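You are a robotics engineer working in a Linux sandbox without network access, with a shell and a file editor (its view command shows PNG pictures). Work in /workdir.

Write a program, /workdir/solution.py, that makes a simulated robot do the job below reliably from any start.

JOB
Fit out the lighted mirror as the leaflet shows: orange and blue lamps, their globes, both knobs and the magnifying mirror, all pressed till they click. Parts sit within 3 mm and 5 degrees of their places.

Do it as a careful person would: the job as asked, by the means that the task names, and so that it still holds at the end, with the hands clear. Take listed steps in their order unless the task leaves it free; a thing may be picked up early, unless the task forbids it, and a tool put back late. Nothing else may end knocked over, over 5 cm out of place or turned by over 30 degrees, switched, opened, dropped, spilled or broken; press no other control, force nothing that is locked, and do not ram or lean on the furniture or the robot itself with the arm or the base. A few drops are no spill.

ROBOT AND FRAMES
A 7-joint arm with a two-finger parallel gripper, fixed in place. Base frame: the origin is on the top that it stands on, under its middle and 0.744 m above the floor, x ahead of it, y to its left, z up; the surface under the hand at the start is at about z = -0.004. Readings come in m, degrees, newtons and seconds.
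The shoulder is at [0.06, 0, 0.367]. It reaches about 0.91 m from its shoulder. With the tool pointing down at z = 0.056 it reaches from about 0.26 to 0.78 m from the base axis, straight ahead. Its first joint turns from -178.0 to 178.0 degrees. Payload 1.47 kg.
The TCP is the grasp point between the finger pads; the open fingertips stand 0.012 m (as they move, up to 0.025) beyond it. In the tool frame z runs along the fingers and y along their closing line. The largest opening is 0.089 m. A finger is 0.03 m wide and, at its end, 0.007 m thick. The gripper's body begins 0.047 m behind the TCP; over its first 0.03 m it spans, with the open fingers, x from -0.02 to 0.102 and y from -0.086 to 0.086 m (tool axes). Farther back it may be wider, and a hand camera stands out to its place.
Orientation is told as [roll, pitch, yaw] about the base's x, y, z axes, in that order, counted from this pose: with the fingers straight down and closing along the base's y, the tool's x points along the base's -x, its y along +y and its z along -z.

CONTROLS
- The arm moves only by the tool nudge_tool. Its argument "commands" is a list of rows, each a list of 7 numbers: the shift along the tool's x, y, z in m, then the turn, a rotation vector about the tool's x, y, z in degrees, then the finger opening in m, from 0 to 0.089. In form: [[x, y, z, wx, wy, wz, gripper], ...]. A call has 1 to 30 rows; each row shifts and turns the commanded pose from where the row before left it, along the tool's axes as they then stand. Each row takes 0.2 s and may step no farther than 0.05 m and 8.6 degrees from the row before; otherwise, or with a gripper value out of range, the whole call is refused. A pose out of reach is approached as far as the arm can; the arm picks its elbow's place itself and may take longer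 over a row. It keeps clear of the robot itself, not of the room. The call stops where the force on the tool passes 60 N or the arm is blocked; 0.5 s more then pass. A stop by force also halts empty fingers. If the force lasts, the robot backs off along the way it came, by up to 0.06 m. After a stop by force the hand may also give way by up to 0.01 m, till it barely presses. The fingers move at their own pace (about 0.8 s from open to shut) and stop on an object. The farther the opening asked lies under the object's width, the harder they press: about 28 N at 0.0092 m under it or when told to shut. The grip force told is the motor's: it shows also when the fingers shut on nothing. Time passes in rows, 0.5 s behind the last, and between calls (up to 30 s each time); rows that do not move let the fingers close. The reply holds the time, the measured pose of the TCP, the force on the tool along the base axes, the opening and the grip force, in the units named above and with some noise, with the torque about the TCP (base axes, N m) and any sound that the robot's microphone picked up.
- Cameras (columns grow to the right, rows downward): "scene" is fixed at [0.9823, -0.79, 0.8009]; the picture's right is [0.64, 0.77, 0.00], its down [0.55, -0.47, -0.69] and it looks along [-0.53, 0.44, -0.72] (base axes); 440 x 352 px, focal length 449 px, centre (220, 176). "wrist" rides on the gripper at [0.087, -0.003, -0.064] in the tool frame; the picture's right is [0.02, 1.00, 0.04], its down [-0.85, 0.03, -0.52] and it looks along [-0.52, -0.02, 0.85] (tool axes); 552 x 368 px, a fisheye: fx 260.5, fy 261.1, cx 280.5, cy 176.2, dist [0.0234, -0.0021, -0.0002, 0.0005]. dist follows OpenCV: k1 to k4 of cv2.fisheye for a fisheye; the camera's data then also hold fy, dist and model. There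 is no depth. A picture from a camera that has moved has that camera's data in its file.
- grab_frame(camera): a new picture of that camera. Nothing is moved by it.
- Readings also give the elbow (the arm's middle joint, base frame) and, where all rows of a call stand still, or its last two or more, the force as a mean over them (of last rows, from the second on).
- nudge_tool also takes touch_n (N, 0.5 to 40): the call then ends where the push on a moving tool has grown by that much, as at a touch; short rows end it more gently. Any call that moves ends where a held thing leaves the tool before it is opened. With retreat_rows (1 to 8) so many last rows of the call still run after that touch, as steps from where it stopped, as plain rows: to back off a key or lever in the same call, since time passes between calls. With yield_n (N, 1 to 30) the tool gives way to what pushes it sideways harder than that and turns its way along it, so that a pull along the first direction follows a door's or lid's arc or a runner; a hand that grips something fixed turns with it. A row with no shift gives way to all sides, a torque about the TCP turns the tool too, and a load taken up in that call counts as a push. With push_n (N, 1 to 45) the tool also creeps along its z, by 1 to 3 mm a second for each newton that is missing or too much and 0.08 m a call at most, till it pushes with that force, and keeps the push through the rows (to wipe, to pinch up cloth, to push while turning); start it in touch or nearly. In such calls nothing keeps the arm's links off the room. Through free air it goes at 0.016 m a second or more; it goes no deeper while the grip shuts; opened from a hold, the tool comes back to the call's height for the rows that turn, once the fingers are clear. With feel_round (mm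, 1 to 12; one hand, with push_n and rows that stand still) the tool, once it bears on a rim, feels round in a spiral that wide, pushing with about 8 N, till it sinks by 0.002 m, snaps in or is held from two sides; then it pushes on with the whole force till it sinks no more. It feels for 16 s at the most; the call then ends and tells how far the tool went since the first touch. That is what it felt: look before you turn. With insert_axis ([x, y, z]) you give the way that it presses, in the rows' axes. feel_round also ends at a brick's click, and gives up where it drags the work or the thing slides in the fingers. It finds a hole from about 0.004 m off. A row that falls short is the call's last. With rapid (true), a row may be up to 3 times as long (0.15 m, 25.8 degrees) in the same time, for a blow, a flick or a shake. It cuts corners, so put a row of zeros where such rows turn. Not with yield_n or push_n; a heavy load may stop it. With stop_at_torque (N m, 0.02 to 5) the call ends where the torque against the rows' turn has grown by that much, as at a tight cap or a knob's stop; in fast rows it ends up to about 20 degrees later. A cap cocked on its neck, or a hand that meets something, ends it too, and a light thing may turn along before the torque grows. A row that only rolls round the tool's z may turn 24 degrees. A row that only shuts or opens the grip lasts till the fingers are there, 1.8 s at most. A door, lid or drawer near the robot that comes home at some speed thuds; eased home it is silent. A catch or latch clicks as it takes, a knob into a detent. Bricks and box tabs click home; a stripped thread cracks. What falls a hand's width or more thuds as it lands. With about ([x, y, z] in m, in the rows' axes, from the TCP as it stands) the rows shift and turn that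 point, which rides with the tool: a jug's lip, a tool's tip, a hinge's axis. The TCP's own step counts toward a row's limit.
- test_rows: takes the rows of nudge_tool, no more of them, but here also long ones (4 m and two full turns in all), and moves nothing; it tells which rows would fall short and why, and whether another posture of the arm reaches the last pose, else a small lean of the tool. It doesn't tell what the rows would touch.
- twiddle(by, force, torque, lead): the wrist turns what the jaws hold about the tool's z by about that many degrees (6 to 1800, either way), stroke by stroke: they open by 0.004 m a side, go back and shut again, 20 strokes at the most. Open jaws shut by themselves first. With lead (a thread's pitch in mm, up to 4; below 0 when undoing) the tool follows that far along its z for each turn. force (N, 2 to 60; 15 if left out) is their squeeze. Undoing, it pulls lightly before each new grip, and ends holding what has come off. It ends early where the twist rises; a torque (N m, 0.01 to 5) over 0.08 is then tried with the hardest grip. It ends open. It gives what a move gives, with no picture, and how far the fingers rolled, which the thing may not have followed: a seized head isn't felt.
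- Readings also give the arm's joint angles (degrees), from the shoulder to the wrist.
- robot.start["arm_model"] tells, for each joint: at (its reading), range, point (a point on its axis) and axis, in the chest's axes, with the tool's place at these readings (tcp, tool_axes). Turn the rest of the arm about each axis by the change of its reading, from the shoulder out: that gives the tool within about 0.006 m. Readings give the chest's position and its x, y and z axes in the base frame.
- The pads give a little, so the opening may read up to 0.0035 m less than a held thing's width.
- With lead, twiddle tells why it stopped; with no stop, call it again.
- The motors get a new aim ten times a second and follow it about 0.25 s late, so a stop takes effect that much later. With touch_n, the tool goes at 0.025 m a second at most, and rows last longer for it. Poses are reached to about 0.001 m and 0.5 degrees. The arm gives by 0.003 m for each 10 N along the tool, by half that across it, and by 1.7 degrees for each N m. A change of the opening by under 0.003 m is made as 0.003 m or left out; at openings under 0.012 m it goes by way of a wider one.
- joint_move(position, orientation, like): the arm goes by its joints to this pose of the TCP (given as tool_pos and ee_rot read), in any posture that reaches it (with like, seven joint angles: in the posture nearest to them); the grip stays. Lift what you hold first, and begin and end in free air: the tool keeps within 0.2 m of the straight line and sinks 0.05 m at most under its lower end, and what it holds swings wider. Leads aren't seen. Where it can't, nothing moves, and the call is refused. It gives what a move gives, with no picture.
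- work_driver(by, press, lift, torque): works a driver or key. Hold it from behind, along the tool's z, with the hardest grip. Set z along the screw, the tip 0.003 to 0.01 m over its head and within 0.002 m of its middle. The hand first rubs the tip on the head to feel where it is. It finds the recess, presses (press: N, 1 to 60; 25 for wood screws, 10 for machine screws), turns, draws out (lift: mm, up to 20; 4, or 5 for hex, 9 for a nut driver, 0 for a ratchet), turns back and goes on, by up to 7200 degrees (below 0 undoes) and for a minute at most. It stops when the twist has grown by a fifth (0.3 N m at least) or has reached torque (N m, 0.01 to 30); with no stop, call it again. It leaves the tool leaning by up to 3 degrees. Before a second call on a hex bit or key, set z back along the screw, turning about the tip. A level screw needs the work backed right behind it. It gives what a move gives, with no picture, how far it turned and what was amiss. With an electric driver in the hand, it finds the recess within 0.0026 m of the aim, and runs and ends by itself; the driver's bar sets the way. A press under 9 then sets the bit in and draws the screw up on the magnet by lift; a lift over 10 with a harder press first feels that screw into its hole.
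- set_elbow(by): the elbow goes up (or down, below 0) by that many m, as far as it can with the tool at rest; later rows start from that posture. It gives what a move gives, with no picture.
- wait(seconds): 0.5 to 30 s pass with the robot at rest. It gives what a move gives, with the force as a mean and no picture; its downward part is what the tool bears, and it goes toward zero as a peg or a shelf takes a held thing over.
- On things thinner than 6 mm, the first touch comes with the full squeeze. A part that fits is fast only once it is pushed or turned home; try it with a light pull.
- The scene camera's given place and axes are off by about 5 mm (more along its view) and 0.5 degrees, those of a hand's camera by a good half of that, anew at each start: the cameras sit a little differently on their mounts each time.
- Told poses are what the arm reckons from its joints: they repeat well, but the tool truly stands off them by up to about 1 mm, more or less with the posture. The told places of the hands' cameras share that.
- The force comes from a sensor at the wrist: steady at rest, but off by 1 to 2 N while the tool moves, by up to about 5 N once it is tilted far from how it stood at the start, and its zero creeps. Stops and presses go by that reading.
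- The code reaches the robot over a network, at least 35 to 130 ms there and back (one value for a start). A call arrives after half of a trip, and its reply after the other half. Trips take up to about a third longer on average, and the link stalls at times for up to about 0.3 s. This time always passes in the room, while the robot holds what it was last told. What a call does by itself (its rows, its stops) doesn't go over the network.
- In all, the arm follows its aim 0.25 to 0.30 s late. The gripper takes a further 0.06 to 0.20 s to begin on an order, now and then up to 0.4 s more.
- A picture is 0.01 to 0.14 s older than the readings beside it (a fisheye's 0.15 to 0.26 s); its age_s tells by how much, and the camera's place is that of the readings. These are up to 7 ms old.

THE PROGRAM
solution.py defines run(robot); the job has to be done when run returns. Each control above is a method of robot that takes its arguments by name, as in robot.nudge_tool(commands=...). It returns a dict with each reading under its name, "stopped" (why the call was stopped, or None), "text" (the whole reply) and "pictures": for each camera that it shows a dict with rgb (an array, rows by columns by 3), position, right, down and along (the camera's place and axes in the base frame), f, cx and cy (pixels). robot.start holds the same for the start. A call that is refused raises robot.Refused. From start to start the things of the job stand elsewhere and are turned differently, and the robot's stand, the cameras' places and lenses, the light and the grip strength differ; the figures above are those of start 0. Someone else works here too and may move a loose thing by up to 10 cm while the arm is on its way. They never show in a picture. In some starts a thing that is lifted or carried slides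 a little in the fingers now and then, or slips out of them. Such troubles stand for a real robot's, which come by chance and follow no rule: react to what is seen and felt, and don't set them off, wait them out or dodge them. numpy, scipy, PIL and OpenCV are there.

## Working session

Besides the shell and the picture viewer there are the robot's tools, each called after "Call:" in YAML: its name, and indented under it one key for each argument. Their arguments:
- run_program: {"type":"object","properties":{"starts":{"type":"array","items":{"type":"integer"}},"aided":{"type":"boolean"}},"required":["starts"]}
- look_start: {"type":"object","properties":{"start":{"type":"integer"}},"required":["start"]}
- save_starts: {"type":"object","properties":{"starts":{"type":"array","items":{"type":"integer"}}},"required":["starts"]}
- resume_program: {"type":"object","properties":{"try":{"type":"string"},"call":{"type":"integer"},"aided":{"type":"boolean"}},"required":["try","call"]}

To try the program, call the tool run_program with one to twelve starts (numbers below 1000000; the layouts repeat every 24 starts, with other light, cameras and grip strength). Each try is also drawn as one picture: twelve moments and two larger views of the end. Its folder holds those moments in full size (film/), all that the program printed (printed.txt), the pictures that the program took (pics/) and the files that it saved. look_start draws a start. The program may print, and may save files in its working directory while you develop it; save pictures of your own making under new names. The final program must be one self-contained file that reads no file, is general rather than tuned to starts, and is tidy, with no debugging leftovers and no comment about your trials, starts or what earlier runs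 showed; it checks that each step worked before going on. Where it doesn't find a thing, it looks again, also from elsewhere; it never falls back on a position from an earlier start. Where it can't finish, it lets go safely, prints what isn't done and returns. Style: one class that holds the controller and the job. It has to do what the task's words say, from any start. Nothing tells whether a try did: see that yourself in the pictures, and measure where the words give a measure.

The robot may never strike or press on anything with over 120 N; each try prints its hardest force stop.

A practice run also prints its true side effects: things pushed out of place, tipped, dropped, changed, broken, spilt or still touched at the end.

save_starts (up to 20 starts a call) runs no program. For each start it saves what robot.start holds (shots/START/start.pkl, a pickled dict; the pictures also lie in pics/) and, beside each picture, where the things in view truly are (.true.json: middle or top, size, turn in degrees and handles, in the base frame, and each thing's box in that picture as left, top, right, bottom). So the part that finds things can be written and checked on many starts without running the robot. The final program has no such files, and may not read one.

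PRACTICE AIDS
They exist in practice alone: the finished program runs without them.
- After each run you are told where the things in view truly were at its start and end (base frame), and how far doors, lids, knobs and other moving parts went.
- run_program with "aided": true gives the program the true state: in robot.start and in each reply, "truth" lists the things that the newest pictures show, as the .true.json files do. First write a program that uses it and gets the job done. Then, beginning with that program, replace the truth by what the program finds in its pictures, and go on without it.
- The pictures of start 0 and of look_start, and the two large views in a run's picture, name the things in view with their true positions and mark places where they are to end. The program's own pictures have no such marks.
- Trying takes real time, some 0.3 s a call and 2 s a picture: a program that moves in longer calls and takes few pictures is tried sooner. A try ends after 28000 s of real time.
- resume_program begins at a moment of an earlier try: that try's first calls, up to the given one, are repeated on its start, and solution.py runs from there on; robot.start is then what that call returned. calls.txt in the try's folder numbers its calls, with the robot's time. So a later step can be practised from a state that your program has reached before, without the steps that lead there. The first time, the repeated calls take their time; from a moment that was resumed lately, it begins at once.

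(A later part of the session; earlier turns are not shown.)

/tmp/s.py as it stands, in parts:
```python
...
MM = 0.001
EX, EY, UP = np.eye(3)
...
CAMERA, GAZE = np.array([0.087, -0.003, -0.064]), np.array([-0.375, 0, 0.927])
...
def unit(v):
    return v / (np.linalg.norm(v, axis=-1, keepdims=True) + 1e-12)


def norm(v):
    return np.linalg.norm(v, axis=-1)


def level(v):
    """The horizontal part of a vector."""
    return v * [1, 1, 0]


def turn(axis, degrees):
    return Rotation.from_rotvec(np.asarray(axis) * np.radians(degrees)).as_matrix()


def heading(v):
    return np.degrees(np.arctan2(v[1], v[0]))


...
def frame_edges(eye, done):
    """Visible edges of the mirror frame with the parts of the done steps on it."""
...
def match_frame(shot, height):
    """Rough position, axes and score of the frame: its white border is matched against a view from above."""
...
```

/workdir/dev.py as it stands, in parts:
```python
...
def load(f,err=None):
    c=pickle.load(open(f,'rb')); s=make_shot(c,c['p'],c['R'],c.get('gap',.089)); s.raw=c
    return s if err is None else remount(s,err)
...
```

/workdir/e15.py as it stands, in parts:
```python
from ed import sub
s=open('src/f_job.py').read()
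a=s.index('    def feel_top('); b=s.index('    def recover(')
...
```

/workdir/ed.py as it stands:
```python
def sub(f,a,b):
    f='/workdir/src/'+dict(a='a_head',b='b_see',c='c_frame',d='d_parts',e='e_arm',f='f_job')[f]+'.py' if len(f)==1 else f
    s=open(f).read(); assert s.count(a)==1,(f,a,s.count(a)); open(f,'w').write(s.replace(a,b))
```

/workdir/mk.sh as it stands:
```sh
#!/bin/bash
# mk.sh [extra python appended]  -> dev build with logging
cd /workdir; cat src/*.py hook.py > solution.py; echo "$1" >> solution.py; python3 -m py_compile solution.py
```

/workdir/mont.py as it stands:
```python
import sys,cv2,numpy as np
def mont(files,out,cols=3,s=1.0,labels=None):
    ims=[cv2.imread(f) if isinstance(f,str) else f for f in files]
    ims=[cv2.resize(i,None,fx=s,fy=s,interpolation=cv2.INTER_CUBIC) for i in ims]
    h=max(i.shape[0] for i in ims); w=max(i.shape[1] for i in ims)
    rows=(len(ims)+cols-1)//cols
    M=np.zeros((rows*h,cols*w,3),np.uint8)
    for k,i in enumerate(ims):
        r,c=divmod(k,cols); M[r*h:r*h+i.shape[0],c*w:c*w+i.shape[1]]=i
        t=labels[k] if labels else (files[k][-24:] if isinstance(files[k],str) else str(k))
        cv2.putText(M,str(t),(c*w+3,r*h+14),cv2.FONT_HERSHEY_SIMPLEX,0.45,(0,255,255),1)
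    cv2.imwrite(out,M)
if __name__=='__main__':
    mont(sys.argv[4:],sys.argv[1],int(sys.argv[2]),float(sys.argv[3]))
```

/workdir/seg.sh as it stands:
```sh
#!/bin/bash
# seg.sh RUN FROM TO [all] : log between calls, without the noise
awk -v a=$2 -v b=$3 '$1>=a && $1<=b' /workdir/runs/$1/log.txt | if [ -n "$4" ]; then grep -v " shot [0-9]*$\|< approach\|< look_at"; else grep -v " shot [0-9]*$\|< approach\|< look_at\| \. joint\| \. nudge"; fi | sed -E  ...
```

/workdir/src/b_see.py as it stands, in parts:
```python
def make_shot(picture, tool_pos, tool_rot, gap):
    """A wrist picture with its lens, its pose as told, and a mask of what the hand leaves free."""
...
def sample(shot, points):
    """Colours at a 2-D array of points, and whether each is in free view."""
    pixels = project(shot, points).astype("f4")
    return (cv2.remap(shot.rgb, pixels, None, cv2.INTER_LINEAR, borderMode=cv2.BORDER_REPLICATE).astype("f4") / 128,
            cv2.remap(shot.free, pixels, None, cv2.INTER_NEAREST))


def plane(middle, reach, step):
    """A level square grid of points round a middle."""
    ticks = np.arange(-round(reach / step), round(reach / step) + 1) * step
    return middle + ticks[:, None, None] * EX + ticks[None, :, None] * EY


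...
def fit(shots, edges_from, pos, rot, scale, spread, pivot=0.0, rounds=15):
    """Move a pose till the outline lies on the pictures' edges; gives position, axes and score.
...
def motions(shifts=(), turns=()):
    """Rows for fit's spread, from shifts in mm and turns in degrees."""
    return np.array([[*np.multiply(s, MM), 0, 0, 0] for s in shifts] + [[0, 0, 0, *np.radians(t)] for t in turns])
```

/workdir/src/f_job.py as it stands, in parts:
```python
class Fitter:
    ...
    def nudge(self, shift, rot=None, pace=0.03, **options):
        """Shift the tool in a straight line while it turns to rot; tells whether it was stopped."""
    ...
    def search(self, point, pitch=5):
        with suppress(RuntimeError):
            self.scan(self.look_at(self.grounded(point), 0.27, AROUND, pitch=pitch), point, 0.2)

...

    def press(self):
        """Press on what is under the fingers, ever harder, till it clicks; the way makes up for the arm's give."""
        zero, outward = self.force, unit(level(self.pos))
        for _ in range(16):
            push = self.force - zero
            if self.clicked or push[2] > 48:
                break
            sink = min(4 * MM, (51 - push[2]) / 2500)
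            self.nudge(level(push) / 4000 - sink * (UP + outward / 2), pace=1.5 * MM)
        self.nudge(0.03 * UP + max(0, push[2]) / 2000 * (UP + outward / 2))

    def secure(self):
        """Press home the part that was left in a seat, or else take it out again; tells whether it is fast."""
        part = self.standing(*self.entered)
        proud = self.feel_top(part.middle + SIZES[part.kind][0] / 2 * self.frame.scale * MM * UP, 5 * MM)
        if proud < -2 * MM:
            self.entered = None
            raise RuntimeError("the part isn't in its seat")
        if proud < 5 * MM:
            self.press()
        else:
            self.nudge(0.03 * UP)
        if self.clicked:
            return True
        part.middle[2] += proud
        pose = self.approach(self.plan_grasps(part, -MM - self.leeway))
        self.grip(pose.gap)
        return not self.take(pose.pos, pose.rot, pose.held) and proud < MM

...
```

Call:
run_program:
  starts: [35,31,32,33,34,38,39,41]

```text
start 35: the program ran to its end; ended at 1916 s after 1294 calls; force stops 0; side effects: none; picture: runs/037_start35/film.png
truly, at the start (base frame, m): mirror frame middle [0.431, -0.359, 0.02], turned 96.0 degrees; warm lamp middle [0.531, -0.011, 0.001], turned 139.0 degrees; lamp globe middle [0.565, -0.665, 0.022], turned -163.0 degrees; cool lamp middle [0.534, -0.121, 0.009], turned -36.0 degrees; lamp globe middle [0.563, -0.526, 0.022], turned -142.0 degrees; warm lamp middle [0.574, -0.176, 0.001], turned -32.0 degrees; lamp globe middle [0.234, -0.693, 0.015], turned 22.0 degrees; cool lamp middle [0.34, -0.184, 0.009], turned 92.0 degrees; lamp globe middle [0.471, -0.558, 0.022], turned 143.0 degrees; cool lamp middle [0.36, 0.052, 0.001], turned 83.0 degrees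; lamp globe middle [0.28, -0.486, 0.022], turned -103.0 degrees; warm lamp middle [0.5, -0.175, 0.009], turned 30.0 degrees; lamp globe middle [0.266, -0.378, 0.022], turned 161.0 degrees; cool lamp middle [0.474, -0.014, 0.001], turned 20.0 degrees; lamp globe middle [0.373, -0.637, 0.022], turned -116.0 degrees; warm lamp middle [0.517, 0.022, 0.001], turned 120.0 degrees
truly, at the end (base frame, m): mirror frame middle [0.432, -0.359, 0.02], turned 96.0 degrees; warm lamp middle [0.485, -0.458, 0.044], turned 155.0 degrees; lamp globe middle [0.485, -0.458, 0.049], turned -153.0 degrees; lamp globe middle [0.419, -0.465, 0.049], turned -179.0 degrees; warm lamp middle [0.331, -0.264, 0.044], turned 145.0 degrees; lamp globe middle [0.353, -0.473, 0.049], turned 43.0 degrees; lamp globe middle [0.346, -0.404, 0.049], turned 126.0 degrees; cool lamp middle [0.397, -0.257, 0.044], turned 64.0 degrees; lamp globe middle [0.338, -0.334, 0.049], turned -92.0 degrees; warm lamp middle [0.353, -0.473, 0.044], turned 56.0 degrees; lamp globe middle [0.331, -0.264, 0.049], turned 172.0 degrees; cool lamp middle [0.419, -0.465, 0.044], turned 160.0 degrees; lamp globe middle [0.397, -0.257, 0.049], turned -99.0 degrees; warm lamp middle [0.463, -0.25, 0.044], turned -129.0 degrees; lamp globe middle [0.463, -0.25, 0.049], turned 65.0 degrees; dimmer knob middle [0.529, -0.43, 0.035], turned -41.0 degrees
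Trouble with the globe: the part isn't where it was.
Trouble with the magnifier: no clear pose is in reach.
All parts are fitted.

start 31: the program ran to its end; ended at 1688 s after 1132 calls; force stops 0; side effects: none; picture: runs/037_start31/film.png
truly, at the start (base frame, m): mirror frame middle [0.457, -0.356, 0.017], turned 91.0 degrees; warm lamp middle [0.425, -0.008, -0.001], turned -37.0 degrees; lamp globe middle [0.266, -0.597, 0.012], turned -120.0 degrees; cool lamp middle [0.47, -0.059, 0.006], turned 53.0 degrees; lamp globe middle [0.191, -0.666, 0.012], turned -155.0 degrees; warm lamp middle [0.504, -0.163, 0.006], turned 101.0 degrees; lamp globe middle [0.375, -0.659, 0.02], turned -161.0 degrees; cool lamp middle [0.554, -0.185, 0.006], turned -113.0 degrees; lamp globe middle [0.478, -0.572, 0.02], turned 21.0 degrees; cool lamp middle [0.629, 0.01, -0.001], turned -37.0 degrees; lamp globe middle [0.544, -0.549, 0.02], turned -95.0 degrees; warm lamp middle [0.477, 0.066, -0.001], turned 141.0 degrees; lamp globe middle [0.375, -0.535, 0.02], turned 45.0 degrees; cool lamp middle [0.397, -0.048, 0.006], turned 76.0 degrees; lamp globe middle [0.3, -0.44, 0.02], turned 179.0 degrees; warm lamp middle [0.56, 0.017, -0.001], turned -73.0 degrees
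truly, at the end (base frame, m): mirror frame middle [0.457, -0.355, 0.017], turned 91.0 degrees; warm lamp middle [0.367, -0.254, 0.041], turned -130.0 degrees; lamp globe middle [0.5, -0.457, 0.046], turned -116.0 degrees; cool lamp middle [0.367, -0.322, 0.041], turned -34.0 degrees; lamp globe middle [0.434, -0.458, 0.046], turned -146.0 degrees; warm lamp middle [0.369, -0.459, 0.041], turned 95.0 degrees; lamp globe middle [0.369, -0.459, 0.046], turned -156.0 degrees; cool lamp middle [0.368, -0.391, 0.041], turned 81.0 degrees; lamp globe middle [0.368, -0.391, 0.046], turned 17.0 degrees; cool lamp middle [0.432, -0.253, 0.041], turned -63.0 degrees; lamp globe middle [0.367, -0.322, 0.046], turned -125.0 degrees; warm lamp middle [0.497, -0.252, 0.041], turned 73.0 degrees; lamp globe middle [0.367, -0.254, 0.046], turned 60.0 degrees; cool lamp middle [0.434, -0.458, 0.041], turned 105.0 degrees; lamp globe middle [0.432, -0.253, 0.046], turned -167.0 degrees; warm lamp middle [0.5, -0.457, 0.041], turned 34.0 degrees
Trouble with the orange lamp: the fingers didn't close on the part.
Trouble with the magnifier: no clear pose is in reach.
All parts are fitted.

start 32: the program ran to its end; ended at 1915 s after 1273 calls; force stops 0; side effects: none; picture: runs/037_start32/film.png
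truly, at the start (base frame, m): mirror frame middle [0.406, -0.394, 0.025], turned 90.0 degrees; warm lamp middle [0.311, -0.082, 0.013], turned 30.0 degrees; lamp globe middle [0.338, -0.726, 0.028], turned 45.0 degrees; cool lamp middle [0.33, -0.216, 0.013], turned 111.0 degrees; lamp globe middle [0.509, -0.615, 0.028], turned 14.0 degrees; warm lamp middle [0.572, -0.142, 0.013], turned 106.0 degrees; lamp globe middle [0.487, -0.684, 0.028], turned 162.0 degrees; cool lamp middle [0.526, 0.009, 0.005], turned 151.0 degrees; lamp globe middle [0.392, -0.604, 0.028], turned -51.0 degrees; cool lamp middle [0.375, -0.012, 0.005], turned 106.0 degrees; lamp globe middle [0.104, -0.632, 0.02], turned -78.0 degrees; warm lamp middle [0.401, -0.172, 0.013], turned 16.0 degrees; lamp globe middle [0.326, -0.65, 0.028], turned -21.0 degrees; cool lamp middle [0.498, -0.037, 0.005], turned 79.0 degrees; lamp globe middle [0.255, -0.729, 0.028], turned -156.0 degrees; warm lamp middle [0.276, -0.211, 0.013], turned 131.0 degrees
truly, at the end (base frame, m): mirror frame middle [0.386, -0.367, 0.025], turned 88.0 degrees; warm lamp middle [0.435, -0.259, 0.05], turned -109.0 degrees; lamp globe middle [0.426, -0.478, 0.056], turned 80.0 degrees; cool lamp middle [0.29, -0.4, 0.05], turned -12.0 degrees; lamp globe middle [0.357, -0.476, 0.056], turned -20.0 degrees; warm lamp middle [0.426, -0.478, 0.05], turned 25.0 degrees; lamp globe middle [0.287, -0.473, 0.056], turned 61.0 degrees; cool lamp middle [0.365, -0.257, 0.05], turned -86.0 degrees; lamp globe middle [0.29, -0.4, 0.056], turned -76.0 degrees; cool lamp middle [0.357, -0.476, 0.05], turned 71.0 degrees; lamp globe middle [0.293, -0.327, 0.056], turned -56.0 degrees; warm lamp middle [0.287, -0.473, 0.05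], turned 74.0 degrees; lamp globe middle [0.296, -0.254, 0.056], turned -10.0 degrees; cool lamp middle [0.293, -0.327, 0.05], turned -14.0 degrees; lamp globe middle [0.365, -0.257, 0.056], turned 140.0 degrees; warm lamp middle [0.296, -0.254, 0.05], turned -133.0 degrees
Trouble with the black knob: the part isn't where it was.
All parts are fitted.

start 33: the program ran to its end; ended at 1946 s after 1300 calls; force stops 0; side effects: none; picture: runs/037_start33/film.png
truly, at the start (base frame, m): mirror frame middle [0.375, -0.394, 0.025], turned 87.0 degrees; warm lamp middle [0.278, -0.175, 0.014], turned -169.0 degrees; lamp globe middle [0.269, -0.553, 0.028], turned 89.0 degrees; cool lamp middle [0.463, -0.2, 0.014], turned 118.0 degrees; lamp globe middle [0.485, -0.589, 0.028], turned 27.0 degrees; warm lamp middle [0.366, -0.225, 0.014], turned 73.0 degrees; lamp globe middle [0.402, -0.65, 0.028], turned 102.0 degrees; cool lamp middle [0.352, -0.118, 0.014], turned 79.0 degrees; lamp globe middle [0.406, -0.58, 0.028], turned -50.0 degrees; cool lamp middle [0.232, -0.039, 0.007], turned 84.0 degrees; lamp globe middle [0.12, -0.67, 0.02], turned -77.0 degrees; warm lamp middle [0.3, -0.092, 0.014], turned 172.0 degrees; lamp globe middle [0.334, -0.583, 0.028], turned 56.0 degrees; cool lamp middle [0.292, -0.132, 0.014], turned -88.0 degrees; lamp globe middle [0.315, -0.739, 0.02], turned -171.0 degrees; warm lamp middle [0.529, -0.127, 0.011], turned 22.0 degrees
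truly, at the end (base frame, m): mirror frame middle [0.376, -0.395, 0.025], turned 87.0 degrees; warm lamp middle [0.282, -0.494, 0.049], turned -11.0 degrees; lamp globe middle [0.414, -0.5, 0.054], turned 80.0 degrees; cool lamp middle [0.286, -0.425, 0.049], turned -109.0 degrees; lamp globe middle [0.348, -0.497, 0.054], turned 22.0 degrees; warm lamp middle [0.292, -0.287, 0.049], turned -132.0 degrees; lamp globe middle [0.282, -0.494, 0.054], turned 102.0 degrees; cool lamp middle [0.348, -0.497, 0.049], turned 115.0 degrees; lamp globe middle [0.286, -0.425, 0.054], turned -60.0 degrees; lamp globe middle [0.289, -0.356, 0.054], turned -56.0 degrees; warm lamp middle [0.424, -0.293, 0.049], turned -111.0 degrees; lamp globe middle [0.292, -0.287, 0.054], turned 75.0 degrees; cool lamp middle [0.289, -0.356, 0.049], turned 12.0 degrees; lamp globe middle [0.358, -0.29, 0.054], turned 113.0 degrees; warm lamp middle [0.414, -0.5, 0.049], turned 39.0 degrees; lamp globe middle [0.424, -0.293, 0.054], turned 127.0 degrees
All parts are fitted.

start 34: the program ran to its end; ended at 1985 s after 1320 calls; force stops 1, the hardest at 60 N; side effects: none; picture: runs/037_start34/film.png
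truly, at the start (base frame, m): mirror frame middle [0.46, -0.312, 0.025], turned 95.0 degrees; warm lamp middle [0.519, -0.055, 0.014], turned -25.0 degrees; lamp globe middle [0.573, -0.605, 0.027], turned 161.0 degrees; cool lamp middle [0.522, -0.084, 0.014], turned 115.0 degrees; lamp globe middle [0.574, -0.556, 0.027], turned 142.0 degrees; warm lamp middle [0.489, 0.07, 0.006], turned 47.0 degrees; lamp globe middle [0.494, -0.578, 0.027], turned -122.0 degrees; cool lamp middle [0.331, 0.064, 0.006], turned -162.0 degrees; lamp globe middle [0.489, -0.509, 0.027], turned -94.0 degrees; cool lamp middle [0.425, 0.058, 0.006], turned 119.0 degrees; lamp globe middle [0.301, -0.494, 0.027], turned -47.0 degrees; warm lamp middle [0.542, 0.091, 0.006], turned 120.0 degrees; lamp globe middle [0.303, -0.354, 0.027], turned -150.0 degrees; cool lamp middle [0.329, -0.08, 0.014], turned -68.0 degrees; lamp globe middle [0.277, -0.598, 0.02], turned 24.0 degrees; warm lamp middle [0.378, 0.038, 0.006], turned 103.0 degrees
truly, at the end (base frame, m): mirror frame middle [0.46, -0.313, 0.025], turned 95.0 degrees; warm lamp middle [0.379, -0.423, 0.048], turned 40.0 degrees; lamp globe middle [0.51, -0.412, 0.054], turned 156.0 degrees; cool lamp middle [0.374, -0.354, 0.048], turned -80.0 degrees; lamp globe middle [0.445, -0.417, 0.054], turned 159.0 degrees; warm lamp middle [0.51, -0.412, 0.048], turned 32.0 degrees; lamp globe middle [0.379, -0.423, 0.054], turned -113.0 degrees; cool lamp middle [0.428, -0.212, 0.048], turned 49.0 degrees; lamp globe middle [0.374, -0.354, 0.054], turned -94.0 degrees; cool lamp middle [0.445, -0.417, 0.048], turned 72.0 degrees; lamp globe middle [0.368, -0.285, 0.054], turned -42.0 degrees; warm lamp middle [0.493, -0.206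, 0.048], turned 45.0 degrees; lamp globe middle [0.362, -0.217, 0.054], turned -137.0 degrees; cool lamp middle [0.368, -0.285, 0.048], turned -10.0 degrees; lamp globe middle [0.428, -0.212, 0.054], turned 57.0 degrees; warm lamp middle [0.362, -0.217, 0.048], turned 34.0 degrees
Trouble with the globe: the part doesn't go into its seat.
Trouble with the globe: the part isn't in its seat.
All parts are fitted.

start 38: the program ran to its end; ended at 1727 s after 1122 calls; force stops 0; side effects: none; picture: runs/037_start38/film.png
truly, at the start (base frame, m): mirror frame middle [0.507, -0.373, 0.022], turned 93.0 degrees; warm lamp middle [0.566, 0.05, 0.002], turned 5.0 degrees; lamp globe middle [0.639, -0.611, 0.024], turned -92.0 degrees; cool lamp middle [0.613, 0.028, 0.002], turned 88.0 degrees; lamp globe middle [0.415, -0.549, 0.024], turned 115.0 degrees; warm lamp middle [0.404, -0.071, 0.01], turned -12.0 degrees; lamp globe middle [0.534, -0.654, 0.024], turned 74.0 degrees; cool lamp middle [0.483, 0.064, 0.002], turned 139.0 degrees; lamp globe middle [0.535, -0.587, 0.024], turned -60.0 degrees; cool lamp middle [0.418, 0.041, 0.002], turned -165.0 degrees; lamp globe middle [0.466, -0.636, 0.024], turned 11.0 degrees; warm lamp middle [0.561, -0.197, 0.01], turned 159.0 degrees; lamp globe middle [0.352, -0.335, 0.024], turned -60.0 degrees; cool lamp middle [0.482, -0.042, 0.01], turned -97.0 degrees; lamp globe middle [0.345, -0.446, 0.024], turned 65.0 degrees; warm lamp middle [0.51, -0.119, 0.01], turned -120.0 degrees
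truly, at the end (base frame, m): mirror frame middle [0.508, -0.373, 0.022], turned 93.0 degrees; warm lamp middle [0.547, -0.264, 0.046], turned -132.0 degrees; lamp globe middle [0.556, -0.479, 0.052], turned -83.0 degrees; lamp globe middle [0.488, -0.482, 0.052], turned 134.0 degrees; warm lamp middle [0.556, -0.479, 0.046], turned 86.0 degrees; lamp globe middle [0.42, -0.485, 0.052], turned 56.0 degrees; cool lamp middle [0.478, -0.267, 0.046], turned 64.0 degrees; lamp globe middle [0.416, -0.414, 0.052], turned -61.0 degrees; cool lamp middle [0.488, -0.482, 0.046], turned 86.0 degrees; lamp globe middle [0.413, -0.341, 0.052], turned 8.0 degrees; warm lamp middle [0.42, -0.485, 0.046], turned 75.0 degrees; lamp globe middle [0.41, -0.27, 0.052], turned -48.0 degrees; cool lamp middle [0.416, -0.414, 0.046], turned 78.0 degrees; lamp globe middle [0.478, -0.267, 0.052], turned 95.0 degrees; lamp globe middle [0.547, -0.264, 0.052], turned 154.0 degrees; dimmer knob middle [0.603, -0.452, 0.037], turned -148.0 degrees
All parts are fitted.

start 39: the program ran to its end; ended at 1986 s after 1270 calls; force stops 0; side effects: none; picture: runs/037_start39/film.png
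truly, at the start (base frame, m): mirror frame middle [0.564, 0.017, 0.022], turned 135.0 degrees; warm lamp middle [0.332, 0.366, 0.004], turned -15.0 degrees; lamp globe middle [0.84, -0.113, 0.025], turned -67.0 degrees; cool lamp middle [0.283, 0.307, 0.004], turned 7.0 degrees; lamp globe middle [0.76, -0.042, 0.025], turned 1.0 degrees; warm lamp middle [0.199, 0.16, 0.004], turned -18.0 degrees; lamp globe middle [0.701, -0.267, 0.025], turned -87.0 degrees; cool lamp middle [0.301, 0.218, 0.011], turned 59.0 degrees; lamp globe middle [0.568, -0.214, 0.025], turned -44.0 degrees; cool lamp middle [0.409, 0.384, 0.004], turned -32.0 degrees; lamp globe middle [0.762, -0.205, 0.025], turned 175.0 degrees; warm lamp middle [0.443, 0.258, 0.011], turned -174.0 degrees; lamp globe middle [0.725, -0.152, 0.025], turned -11.0 degrees; cool lamp middle [0.479, 0.183, 0.011], turned -84.0 degrees; lamp globe middle [0.647, -0.256, 0.025], turned -83.0 degrees; warm lamp middle [0.534, 0.237, 0.011], turned -53.0 degrees
truly, at the end (base frame, m): mirror frame middle [0.564, 0.017, 0.022], turned 135.0 degrees; warm lamp middle [0.52, 0.121, 0.046], turned 108.0 degrees; lamp globe middle [0.669, -0.027, 0.052], turned -93.0 degrees; lamp globe middle [0.622, -0.074, 0.052], turned -7.0 degrees; warm lamp middle [0.669, -0.027, 0.046], turned 85.0 degrees; lamp globe middle [0.575, -0.122, 0.052], turned -85.0 degrees; cool lamp middle [0.475, -0.023, 0.046], turned 34.0 degrees; lamp globe middle [0.525, -0.073, 0.052], turned -37.0 degrees; cool lamp middle [0.622, -0.074, 0.046], turned 132.0 degrees; lamp globe middle [0.475, -0.023, 0.052], turned -173.0 degrees; lamp globe middle [0.426, 0.026, 0.052], turned 9.0 degrees; cool lamp middle [0.525, -0.073, 0.046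], turned -43.0 degrees; lamp globe middle [0.473, 0.074, 0.052], turned -53.0 degrees; warm lamp middle [0.575, -0.122, 0.046], turned -99.0 degrees; lamp globe middle [0.52, 0.121, 0.052], turned 83.0 degrees; dimmer knob middle [0.685, 0.023, 0.037], turned 17.0 degrees
Trouble with the blue lamp: the part isn't where it was.
All parts are fitted.

start 41: the program ran to its end; ended at 1951 s after 1311 calls; force stops 0; side effects: none; picture: runs/037_start41/film.png
truly, at the start (base frame, m): mirror frame middle [0.39, -0.394, 0.021], turned 86.0 degrees; warm lamp middle [0.45, 0.034, 0.003], turned -21.0 degrees; lamp globe middle [0.457, -0.691, 0.023], turned 86.0 degrees; cool lamp middle [0.516, -0.178, 0.01], turned -46.0 degrees; lamp globe middle [0.447, -0.618, 0.023], turned -128.0 degrees; warm lamp middle [0.241, -0.211, 0.01], turned -127.0 degrees; lamp globe middle [0.41, -0.67, 0.023], turned 31.0 degrees; cool lamp middle [0.376, 0.002, 0.003], turned 152.0 degrees; lamp globe middle [0.142, -0.653, 0.016], turned 63.0 degrees; cool lamp middle [0.459, -0.045, 0.003], turned 18.0 degrees; lamp globe middle [0.352, -0.662, 0.023], turned 135.0 degrees; warm lamp middle [0.539, -0.02, 0.003], turned 69.0 degrees; lamp globe middle [0.313, -0.554, 0.023], turned -29.0 degrees; cool lamp middle [0.344, -0.219, 0.01], turned -135.0 degrees; lamp globe middle [0.212, -0.648, 0.023], turned -26.0 degrees; warm lamp middle [0.371, -0.027, 0.003], turned -113.0 degrees
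truly, at the end (base frame, m): mirror frame middle [0.391, -0.395, 0.021], turned 86.0 degrees; warm lamp middle [0.439, -0.296, 0.044], turned -109.0 degrees; lamp globe middle [0.426, -0.499, 0.05], turned 64.0 degrees; cool lamp middle [0.305, -0.355, 0.044], turned -77.0 degrees; lamp globe middle [0.361, -0.495, 0.05], turned -135.0 degrees; warm lamp middle [0.297, -0.491, 0.044], turned 34.0 degrees; lamp globe middle [0.297, -0.491, 0.05], turned 15.0 degrees; lamp globe middle [0.301, -0.423, 0.05], turned 82.0 degrees; cool lamp middle [0.361, -0.495, 0.044], turned 71.0 degrees; lamp globe middle [0.305, -0.355, 0.05], turned 130.0 degrees; warm lamp middle [0.426, -0.499, 0.044], turned 56.0 degrees; lamp globe middle [0.31, -0.287, 0.05], turned -4.0 degrees; cool lamp middle [0.301, -0.423, 0.044], turned -117.0 degrees; warm lamp middle [0.31, -0.287, 0.044], turned -19.0 degrees; lamp globe middle [0.439, -0.296, 0.05], turned 159.0 degrees; dimmer knob middle [0.473, -0.479, 0.035], turned 6.0 degrees
All parts are fitted.
```

```bash
cd /workdir; ls runs/037_start32 runs/037_start32/film; sed -n '300,304p' runs/037_start32/calls.txt | cut -c1-400; cat runs/037_start32/pics/$(ls runs/037_start32/pics | grep json | sed -n 20p); ls runs/037_start32/pics | wc -l; grep -n -i "60 N\|limit" runs/037_start34/calls.txt | head -3 | cut -c1-300
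```

```text
runs/037_start32:
calls.txt
film
film.png
pics
printed.txt
solution.py

runs/037_start32/film:
00_0s.png
01_47s.png
02_100s.png
03_155s.png
04_272s.png
05_424s.png
06_682s.png
07_848s.png
08_1051s.png
09_1296s.png
10_1596s.png
11_1915s.png
300 397.6 s nudge_tool
301 399.2 s nudge_tool
302 401.0 s joint_move
303 401.8 s joint_move
304 402.9 s wait
{"position": [0.5594, -0.5912, 0.3091], "right": [-0.9132, -0.4073, -0.016], "down": [-0.4015, 0.8919, 0.2081], "along": [-0.0705, 0.1964, -0.978], "f": 292.0, "cx": 274.4, "cy": 183.3, "fy": 292.7, "dist": [0.0085, -0.0042, -0.0017, 0.0012], "model": "fisheye", "age_s": 0.186}414
```

View /workdir/runs/037_start32/film.png

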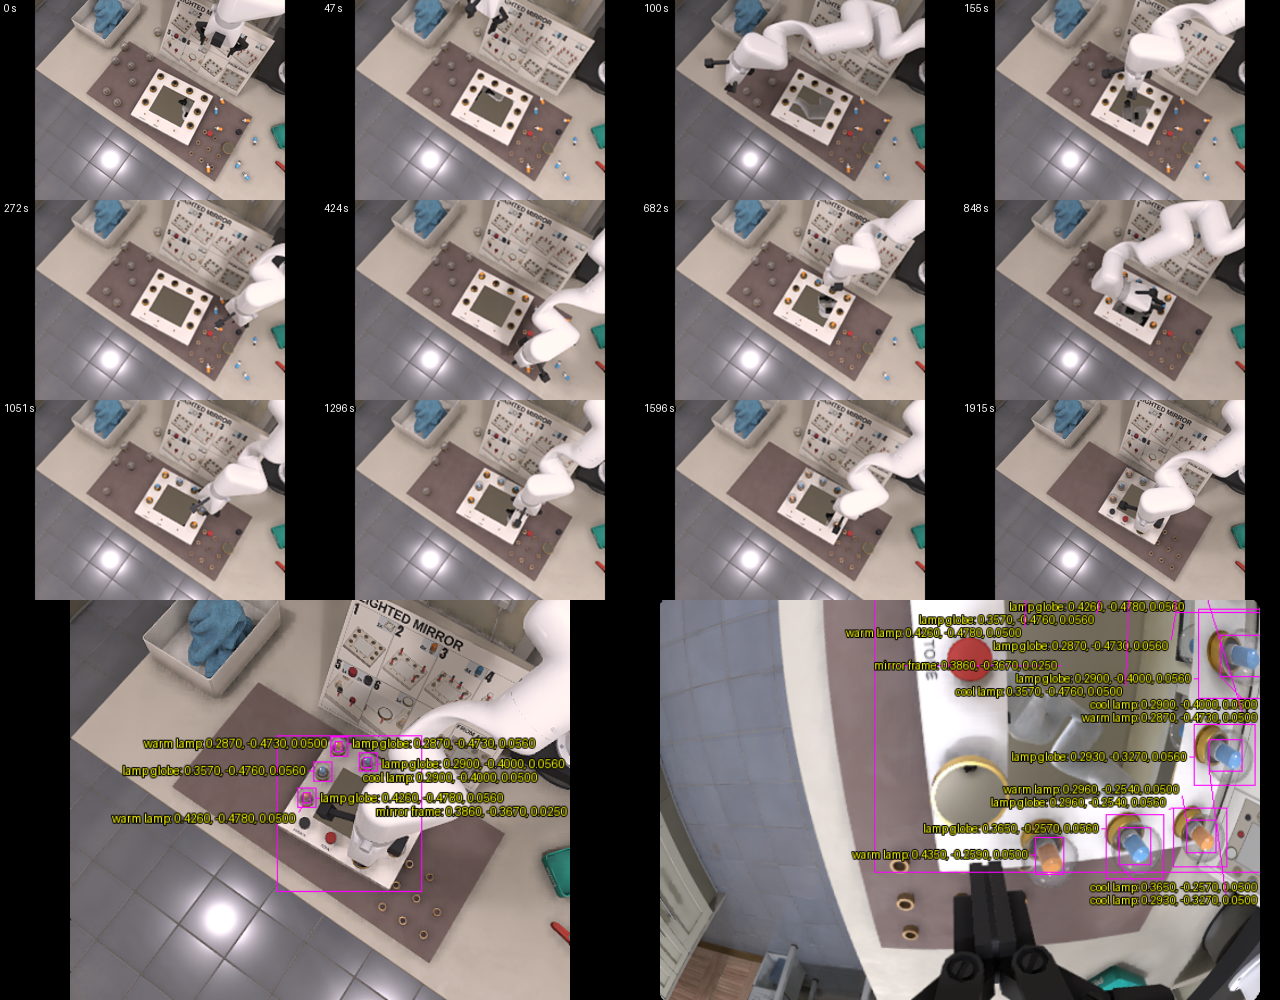

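```bash
cd /workdir && cat > t64.py <<'EOF'
"""t64.py RUN FROM TO x,y,z,yaw scale : frame place in the wrist pictures of a clean run"""
from dev import *
import json
d='runs/'+sys.argv[1]; a,b=int(sys.argv[2]),int(sys.argv[3]); *p,yaw=map(float,sys.argv[4].split(',')); sc=float(sys.argv[5])
pos,rot=np.array(p)*MM,turn(UP,yaw); CT=Rotation.from_matrix(np.array([[.02,1,.04],[-.85,.03,-.52],[-.52,-.02,.85]]).T).as_matrix()
for f in sorted(glob.glob(d+'/pics/*_wrist.json'),key=lambda f:int(f.split('/')[-1].split('_')[0])):
    n=int(f.split('/')[-1].split('_')[0])
    if not a<=n<=b: continue
    c=json.load(open(f)); c['rgb']=cv2.imread(f[:-4]+'png')[...,::-1].copy()
    R=Rotation.from_matrix(np.transpose([c[k] for k in('right','down','along')])).as_matrix()@CT.T; P=c['position']-R@CAMERA
    s=make_shot(c,P,R,.04)
    if not sample(s,plane(pos,.05,.05))[1].any(): continue
    q,r,score=fit([s],lambda e:frame_edges(e,[]),pos,rot,sc,motions([6*EX,6*EY],[2*UP]))
    if score<.55:
        q,r,_=match_frame(s,pos[2]); q,r,score=fit([s],lambda e:frame_edges(e,[]),q,r,sc,motions([6*EX,6*EY],[2*UP]))
    if score>.6: pos,rot=q,r; print(n,(P*1e3).round(),'pitch %d'%np.degrees(np.arcsin(R[2,0])),(q*1e3).round(1),'%.1f %.2f'%(heading(r[:,0]),score))
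EOF
awk '$2>420 && $2<690' runs/037_start32/calls.txt | sed -n '1p;$p'; python3 t64.py 037_start32 310 510 406,-394,32,90 1.035
```

```text
315 423.6 s nudge_tool
482 688.2 s nudge_tool
318 [ 297. -294.  122.] pitch 66 [ 407.1 -389.1   32. ] 89.0 0.88
345 [ 413. -384.  228.] pitch 7 [ 406.4 -391.9   32. ] 88.9 0.92
354 [ 549. -175.  111.] pitch 0 [ 408.2 -386.1   32. ] 88.0 0.94
370 [ 466. -491.  120.] pitch 66 [ 403.3 -391.9   32. ] 89.1 0.84
392 [ 402. -401.  228.] pitch 7 [ 402.1 -388.3   32. ] 88.7 0.89
441 [ 411. -381.  228.] pitch 7 [ 403.  -387.8   32. ] 89.3 0.87
445 [ 309. -161.  112.] pitch 0 [ 403.6 -381.8   32. ] 89.3 0.68
451 [ 294. -232.  111.] pitch 0 [ 402.5 -385.4   32. ] 89.5 0.73
455 [ 349. -199.   81.] pitch -22 [ 405.2 -381.    32. ] 89.0 0.67
488 [ 398. -397.  228.] pitch 7 [ 398.7 -384.6   32. ] 88.7 0.80
```

```bash
cd /workdir && python3 t64.py 037_start32 200 1273 406,-394,32,90 1.035 | awk '/ 22[0-9]\.\]/' | cut -c1-80; sed -n '366,392p' runs/037_start32/calls.txt | awk '{printf "%s:%s ", $1, substr($4,1,5)}'
```

```text
201 [ 206. -573.  221.] pitch 7 [ 403.9 -398.3   32. ] 89.7 0.90
204 [ 169. -593.  221.] pitch 7 [ 403.3 -398.7   32. ] 89.8 0.90
207 [ 225. -608.  222.] pitch 7 [ 404.  -398.5   32. ] 89.7 0.89
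211 [ 202. -380.  222.] pitch 7 [ 405.5 -396.7   32. ] 89.6 0.89
215 [ 181. -415.  221.] pitch 7 [ 404.8 -397.4   32. ] 89.5 0.90
218 [ 236. -400.  222.] pitch 7 [ 405.9 -396.5   32. ] 89.6 0.89
242 [ 414. -403.  228.] pitch 7 [ 406.7 -395.1   32. ] 89.6 0.93
291 [ 404. -405.  228.] pitch 7 [ 404.2 -390.7   32. ] 88.8 0.89
345 [ 413. -384.  228.] pitch 7 [ 406.4 -391.9   32. ] 88.9 0.92
392 [ 402. -401.  228.] pitch 7 [ 402.1 -388.3   32. ] 88.7 0.89
441 [ 411. -381.  228.] pitch 7 [ 403.  -387.8   32. ] 89.3 0.87
488 [ 398. -397.  228.] pitch 7 [ 398.7 -384.6   32. ] 88.7 0.80
536 [ 398. -396.  227.] pitch 7 [ 396.7 -383.    32. ] 88.4 0.80
568 [ 408. -386.  228.] pitch 7 [ 397.8 -384.6   32. ] 88.5 0.80
614 [ 395. -394.  228.] pitch 7 [ 396.6 -382.5   32. ] 88.3 0.75
659 [ 406. -374.  228.] pitch 7 [ 397.8 -383.4   32. ] 88.6 0.78
734 [ 407. -380.  228.] pitch 7 [ 395.5 -382.    32. ] 87.9 0.77
823 [ 406. -384.  228.] pitch 7 [ 393.  -378.2   32. ] 87.3 0.75
884 [ 404. -380.  228.] pitch 7 [ 390.8 -376.2   32. ] 88.2 0.73
954 [ 402. -378.  228.] pitch 7 [ 390.8 -376.3   32. ] 88.2 0.72
1018 [ 401. -372.  228.] pitch 7 [ 390.  -372.6   32. ] 87.4 0.68
1080 [ 401. -369.  228.] pitch 7 [ 388.7 -370.7   32. ] 87.3 0.68
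1143 [ 400. -372.  227.] pitch 7 [ 386.2 -368.3   32. ] 87.7 0.67
1146 [ 184. -610.  229.] pitch 0 [ 384.6 -369.7   32. ] 87.9 0.67
1149 [ 129. -706.  229.] pitch 0 [ 384.4 -371.1   32. ] 87.6 0.65
1152 [ 113. -634.  229.] pitch 0 [ 384.2 -369.5   32. ] 87.7 0.67
1188 [ 397. -370.  228.] pitch 7 [ 386.  -368.4   32. ] 87.8 0.65
1229 [ 389. -378.  228.] pitch 7 [ 385.5 -367.4   32. ] 87.9 0.64
1258 [ 390. -378.  228.] pitch 7 [ 385.4 -367.5   32. ] 87.8 0.65
366:grab_ 367:nudge 368:nudge 369:nudge 370:nudge 371:nudge 372:joint 373:joint 374:joint 375:joint 376:wait 377:grab_ 378:nudge 379:nudge 380:nudge 381:nudge 382:nudge 383:nudge 384:joint 385:joint 386:nudge 387:nudge 388:nudge 389:nudge 390:nudge 391:nudge 392:nudge 
```

```bash
cd /workdir && cat > t65.py <<'EOF'
"""t65.py RUN.. : per part: peak press force, and the frame's shift (outward mm) seen at the next check"""
import re,sys,glob,numpy as np
for d in sorted(sum((glob.glob('runs/'+a+'*') for a in sys.argv[1:]),[])):
    try: L=open(d+'/log.txt').read().split('\n')
    except Exception: continue
    out=[]; on=False; m=None; chk=False; tot=np.zeros(2)
    for l in L:
        if '> press' in l: on=True; m=0
        elif on and '. nudge' in l:
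            m=max(m,float(re.search(r'F \[([^\]]*)\]',l).group(1).split()[2])); p=np.array(re.search(r'nudge \[([^\]]*)\]',l).group(1).split()[:2],float)
        elif '> check_frame' in l: on=False; chk=True
        elif chk and 'fit fit_frame' in l:
            chk=False; s=np.array(re.search(r'\[([^\]]*)\]',l).group(1).split()[:2],float)
            if m is not None: out.append('%d:%.1f'%(m,s@p/np.linalg.norm(p))); tot+=s; m=None
    print(d[5:],'%.0f|'%np.linalg.norm(tot),*[o for o in out if abs(float(o.split(':')[1]))>.9],'| max',max([int(o.split(':')[0]) for o in out]+[0]))
EOF
python3 t65.py 029 031 032 033 035 036
```

```text
029_start2 1| | max 27
029_start4 0| 0:-1.0 13:1.0 | max 38
029_start6 1| | max 38
029_start7 1| | max 43
031_start10 3| | max 17
031_start14 1| 1:1.0 | max 19
031_start5 1| | max 37
031_start8 2| | max 35
032_start16 0| | max 26
032_start17 0| | max 0
032_start19 2| | max 39
032_start20 0| | max 0
032_start21 1| | max 44
032_start23 1| | max 39
032_start3 0| | max 18
032_start9 3| | max 31
033_start1 3| 26:1.0 | max 42
033_start12 1| 14:-1.0 18:-1.1 | max 40
033_start13 0| | max 26
033_start15 1| 18:1.3 0:-1.3 | max 31
033_start16 1| | max 40
033_start17 1| | max 40
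033_start20 1| | max 36
033_start22 1| | max 40
035_start24 0| | max 42
035_start29 1| | max 28
035_start36 0| | max 0
035_start37 0| | max 32
035_start40 2| | max 33
035_start42 1| | max 40
035_start46 1| | max 40
035_start47 3| 17:-1.1 | max 40
036_start25 1| 28:-1.2 | max 41
036_start26 2| | max 35
036_start27 1| | max 21
036_start28 0| | max 20
036_start30 2| | max 35
036_start36 1| | max 32
```

```bash
cd /workdir && ./mk.sh "STEPS[:]=STEPS[:3]"
```

```text
(no output)
```

Call:
run_program:
  starts: [32]
  aided: true

```text
start 32: the program ran to its end; ended at 509 s after 367 calls; force stops 0; side effects: none; picture: runs/038_start32/film.png
truly, at the start (base frame, m): mirror frame middle [0.406, -0.394, 0.025], turned 90.0 degrees; warm lamp middle [0.311, -0.082, 0.013], turned 30.0 degrees; lamp globe middle [0.338, -0.726, 0.028], turned 45.0 degrees; cool lamp middle [0.33, -0.216, 0.013], turned 111.0 degrees; lamp globe middle [0.509, -0.615, 0.028], turned 14.0 degrees; warm lamp middle [0.572, -0.142, 0.013], turned 106.0 degrees; lamp globe middle [0.487, -0.684, 0.028], turned 162.0 degrees; cool lamp middle [0.526, 0.009, 0.005], turned 151.0 degrees; lamp globe middle [0.392, -0.604, 0.028], turned -51.0 degrees; cool lamp middle [0.375, -0.012, 0.005], turned 106.0 degrees; lamp globe middle [0.104, -0.632, 0.02], turned -78.0 degrees; warm lamp middle [0.401, -0.172, 0.013], turned 16.0 degrees; lamp globe middle [0.326, -0.65, 0.028], turned -21.0 degrees; cool lamp middle [0.498, -0.037, 0.005], turned 79.0 degrees; lamp globe middle [0.255, -0.729, 0.028], turned -156.0 degrees; warm lamp middle [0.276, -0.211, 0.013], turned 131.0 degrees
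truly, at the end (base frame, m): mirror frame middle [0.404, -0.389, 0.025], turned 89.0 degrees; warm lamp middle [0.311, -0.082, 0.013], turned 30.0 degrees; lamp globe middle [0.338, -0.726, 0.028], turned 45.0 degrees; cool lamp middle [0.33, -0.216, 0.013], turned 111.0 degrees; lamp globe middle [0.509, -0.615, 0.028], turned 14.0 degrees; warm lamp middle [0.446, -0.499, 0.05], turned 12.0 degrees; lamp globe middle [0.487, -0.684, 0.028], turned 162.0 degrees; cool lamp middle [0.526, 0.009, 0.005], turned 151.0 degrees; lamp globe middle [0.392, -0.604, 0.028], turned -51.0 degrees; cool lamp middle [0.375, -0.012, 0.005], turned 106.0 degrees; lamp globe middle [0.104, -0.632, 0.02], turned -78.0 degrees; warm lamp middle [0.307, -0.496, 0.05], turned 76.0 degrees; lamp globe middle [0.326, -0.65, 0.028], turned -21.0 degrees; cool lamp middle [0.498, -0.037, 0.005], turned 79.0 degrees; lamp globe middle [0.255, -0.729, 0.028], turned -156.0 degrees; warm lamp middle [0.311, -0.277, 0.05], turned -131.0 degrees
All parts are fitted.
calls 366 secs 663
```

```bash
cd /workdir; python3 t65.py 038; ./seg.sh 038_start32 215 370 all | awk '/< hover_over/{p=1} /> pick/{p=0} p' | grep -v "> approach\|> look_at\|joint" | cut -c1-105 | head -75
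```

```text
038_start32 4| 25:-3.3 | max 25
236 < hover_over pose[ 327.2 -488.2 67.7] yaw45 pitch65 roll0 gap22 cost4.0 room1.7
237 . nudge [ 327. -487.9 80.5] F [ 0.2 0.3 -0.1] g13.9 
238 . nudge [ 327.5 -488.5 74.3] F [0.3 0.3 0. ] g13.9 
239 . nudge [ 327.9 -488.3 68.4] F [0.3 0.9 1.2] g13.9 STOP
239 < set_in 0.002033
240 . nudge [ 327.7 -488.2 68.1] F [0.4 0.3 0. ] g24.4 
241 . nudge [ 326.4 -488.2 118. ] F [ 0.2 0.3 -0.1] g24.4 
241 > secure
241 > feel_top [ 312. -503.4 68.1] 0.005
242 . nudge [ 326.7 -488.2 118.2] F [0.3 0.3 0. ] g0.0 
245 . nudge [ 311.5 -503.9 97.9] F [0.3 0.2 0.3] g0.0 
246 . nudge [ 312.3 -503.5 93.9] F [0.3 0.2 0.7] g0.0 STOP
246 < feel_top 0.001501
246 > press
247 . nudge [ 312. -503.3 93.7] F [0.3 0.3 6. ] g0.0 
248 . nudge [ 312. -503.4 93.6] F [ 0.2 0.5 11.3] g0.0 
249 . nudge [ 311.8 -503.2 93.5] F [ 0.1 0.4 16.7] g0.0 
250 . nudge [ 311.4 -503.1 93.3] F [ 0.4 0.2 20.8] g0.0 
251 . nudge [ 311.6 -503. 92.4] F [ 0.5 0.3 25.1] g0.0 heard: snap
252 . nudge [ 310.6 -500.2 116.3] F [0.2 0.2 0.1] g0.0 
252 < secure True
252 < fit_next [orange lamp, [-106, 91.5], 0]
252 > fit_next
252 > check_frame
253 . nudge [ 310.5 -500.1 115.9] F [0.2 0.4 0. ] g88.7 
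256 fit fit_frame [-1.5 2.9 0. ] 0.6deg s0.96
280 < hover_over pose[ 300.6 -302.3 64.6] yaw-120 pitch65 roll0 gap22 cost3.2 room3.1
281 . nudge [ 300.3 -302.1 78.3] F [-0.1 0.2 0.3] g13.9 
282 . nudge [ 300.3 -302.3 71.2] F [ 0. -0.3 0.1] g13.9 
283 . nudge [ 300.6 -302.4 65.1] F [-0.3 0.4 1.6] g13.9 STOP
283 < set_in 0.001772
284 . nudge [ 300.6 -302.4 65. ] F [0.1 0.3 0.5] g24.1 
285 . nudge [ 300.5 -301.2 114.7] F [0.1 0.2 0.4] g24.1 
285 > secure
285 > feel_top [ 313.1 -280.7 68.1] 0.005
286 . nudge [ 300.8 -301.5 114.7] F [0.1 0.3 0.3] g0.0 
289 . nudge [ 313. -281.3 97.9] F [0.2 0.2 0.3] g0.0 
290 . nudge [ 313.2 -281.2 93.6] F [0.3 0.4 0.6] g0.0 STOP
290 < feel_top 0.001201
290 > press
291 . nudge [ 312.8 -281. 93.3] F [0.5 0.4 8.3] g0.0 
292 . nudge [ 312.7 -280.9 93.1] F [ 0.1 0.4 14.5] g0.0 
293 . nudge [ 312.4 -280.8 92. ] F [ 1.2 0.3 20. ] g0.0 heard: snap
294 . nudge [ 312. -279.8 121.1] F [0.2 0.3 0.3] g0.0 
294 < secure True
294 < fit_next [orange lamp, [106, 91.5], 0]
294 > fit_next
294 > check_frame
295 . nudge [ 312.1 -279.9 121.4] F [0. 0.2 0.2] g88.7 
299 fit fit_frame [-0. 0.7 0. ] 0.0deg s0.98
350 < hover_over pose[ 464.5 -485.4 67.4] yaw45 pitch65 roll0 gap22 cost3.1 room2.7
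351 . nudge [ 464.1 -485.3 81. ] F [ 0.4 -0.1 0. ] g13.9 
352 . nudge [ 464.5 -485.5 72.6] F [ 0.3 -1. -0.3] g13.9 
353 . nudge [ 465.4 -485.9 68. ] F [0. 0.5 1.8] g13.9 STOP
353 < set_in 0.001941
354 . nudge [ 464.6 -484.9 68.1] F [0.1 0.1 0.2] g24.4 
355 . nudge [ 464.2 -485. 117.8] F [0.3 0.2 0.2] g24.4 
355 > secure
355 > feel_top [ 448.5 -501.4 68.1] 0.005
356 . nudge [ 464.7 -485.7 117.5] F [0.3 0.1 0.2] g0.0 
359 . nudge [ 449.4 -502.4 98. ] F [0. 0.2 0.4] g0.0 
360 . nudge [ 449.1 -501.9 93.7] F [-0.1 0.1 0.9] g0.0 STOP
360 < feel_top 0.001301
360 > press
361 . nudge [ 448.6 -501.4 93.8] F [-0.1 -0.2 5.5] g0.0 
362 . nudge [ 448.1 -501.1 93.7] F [ 0.4 -0.2 8.9] g0.0 
363 . nudge [ 448.2 -501.4 93.6] F [-0.2 0.1 14.2] g0.0 
364 . nudge [ 448.1 -501.6 92.3] F [ 0.4 -0.6 18.4] g0.0 heard: snap
365 . nudge [ 447.4 -500.7 117.2] F [0.1 0.1 0.3] g0.0 
365 < secure True
365 < fit_next [orange lamp, [-106, -43.1], 0]
366 . nudge [ 446.8 -500. 166.6] F [ 0.1 0.1 -0.2] g0.0 
```

```bash
cd /workdir && cat > e19.py <<'EOF'
from ed import sub
s=open('src/f_job.py').read()
a=s.index('    def press('); b=s.index('    def secure(')
s=s[:a]+'''    def press(self):
        """Press on what is under the fingers, ever harder, till it clicks, and ease off along the same way.

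        The way is slanted to make up for the arm's give, which would else drag the frame sideways."""
        zero, back, way = self.force, UP + unit(level(self.pos)) / 2, np.zeros(3)
        for _ in range(16):
            push = self.force - zero
            if self.clicked or push[2] > 48:
                break
            shift = level(push) / 4000 - min(4 * MM, (51 - push[2]) / 2500) * back
            way += shift
            self.nudge(shift, pace=1.5 * MM)
        self.nudge(-way, pace=4 * MM)

'''+s[b:]
open('src/f_job.py','w').write(s)
sub('f','''            self.press()
        else:
            self.nudge(0.03 * UP)
''','''            self.press()
        self.nudge(0.03 * UP)
''')
EOF
python3 e19.py && ./mk.sh
```

```text
(no output)
```

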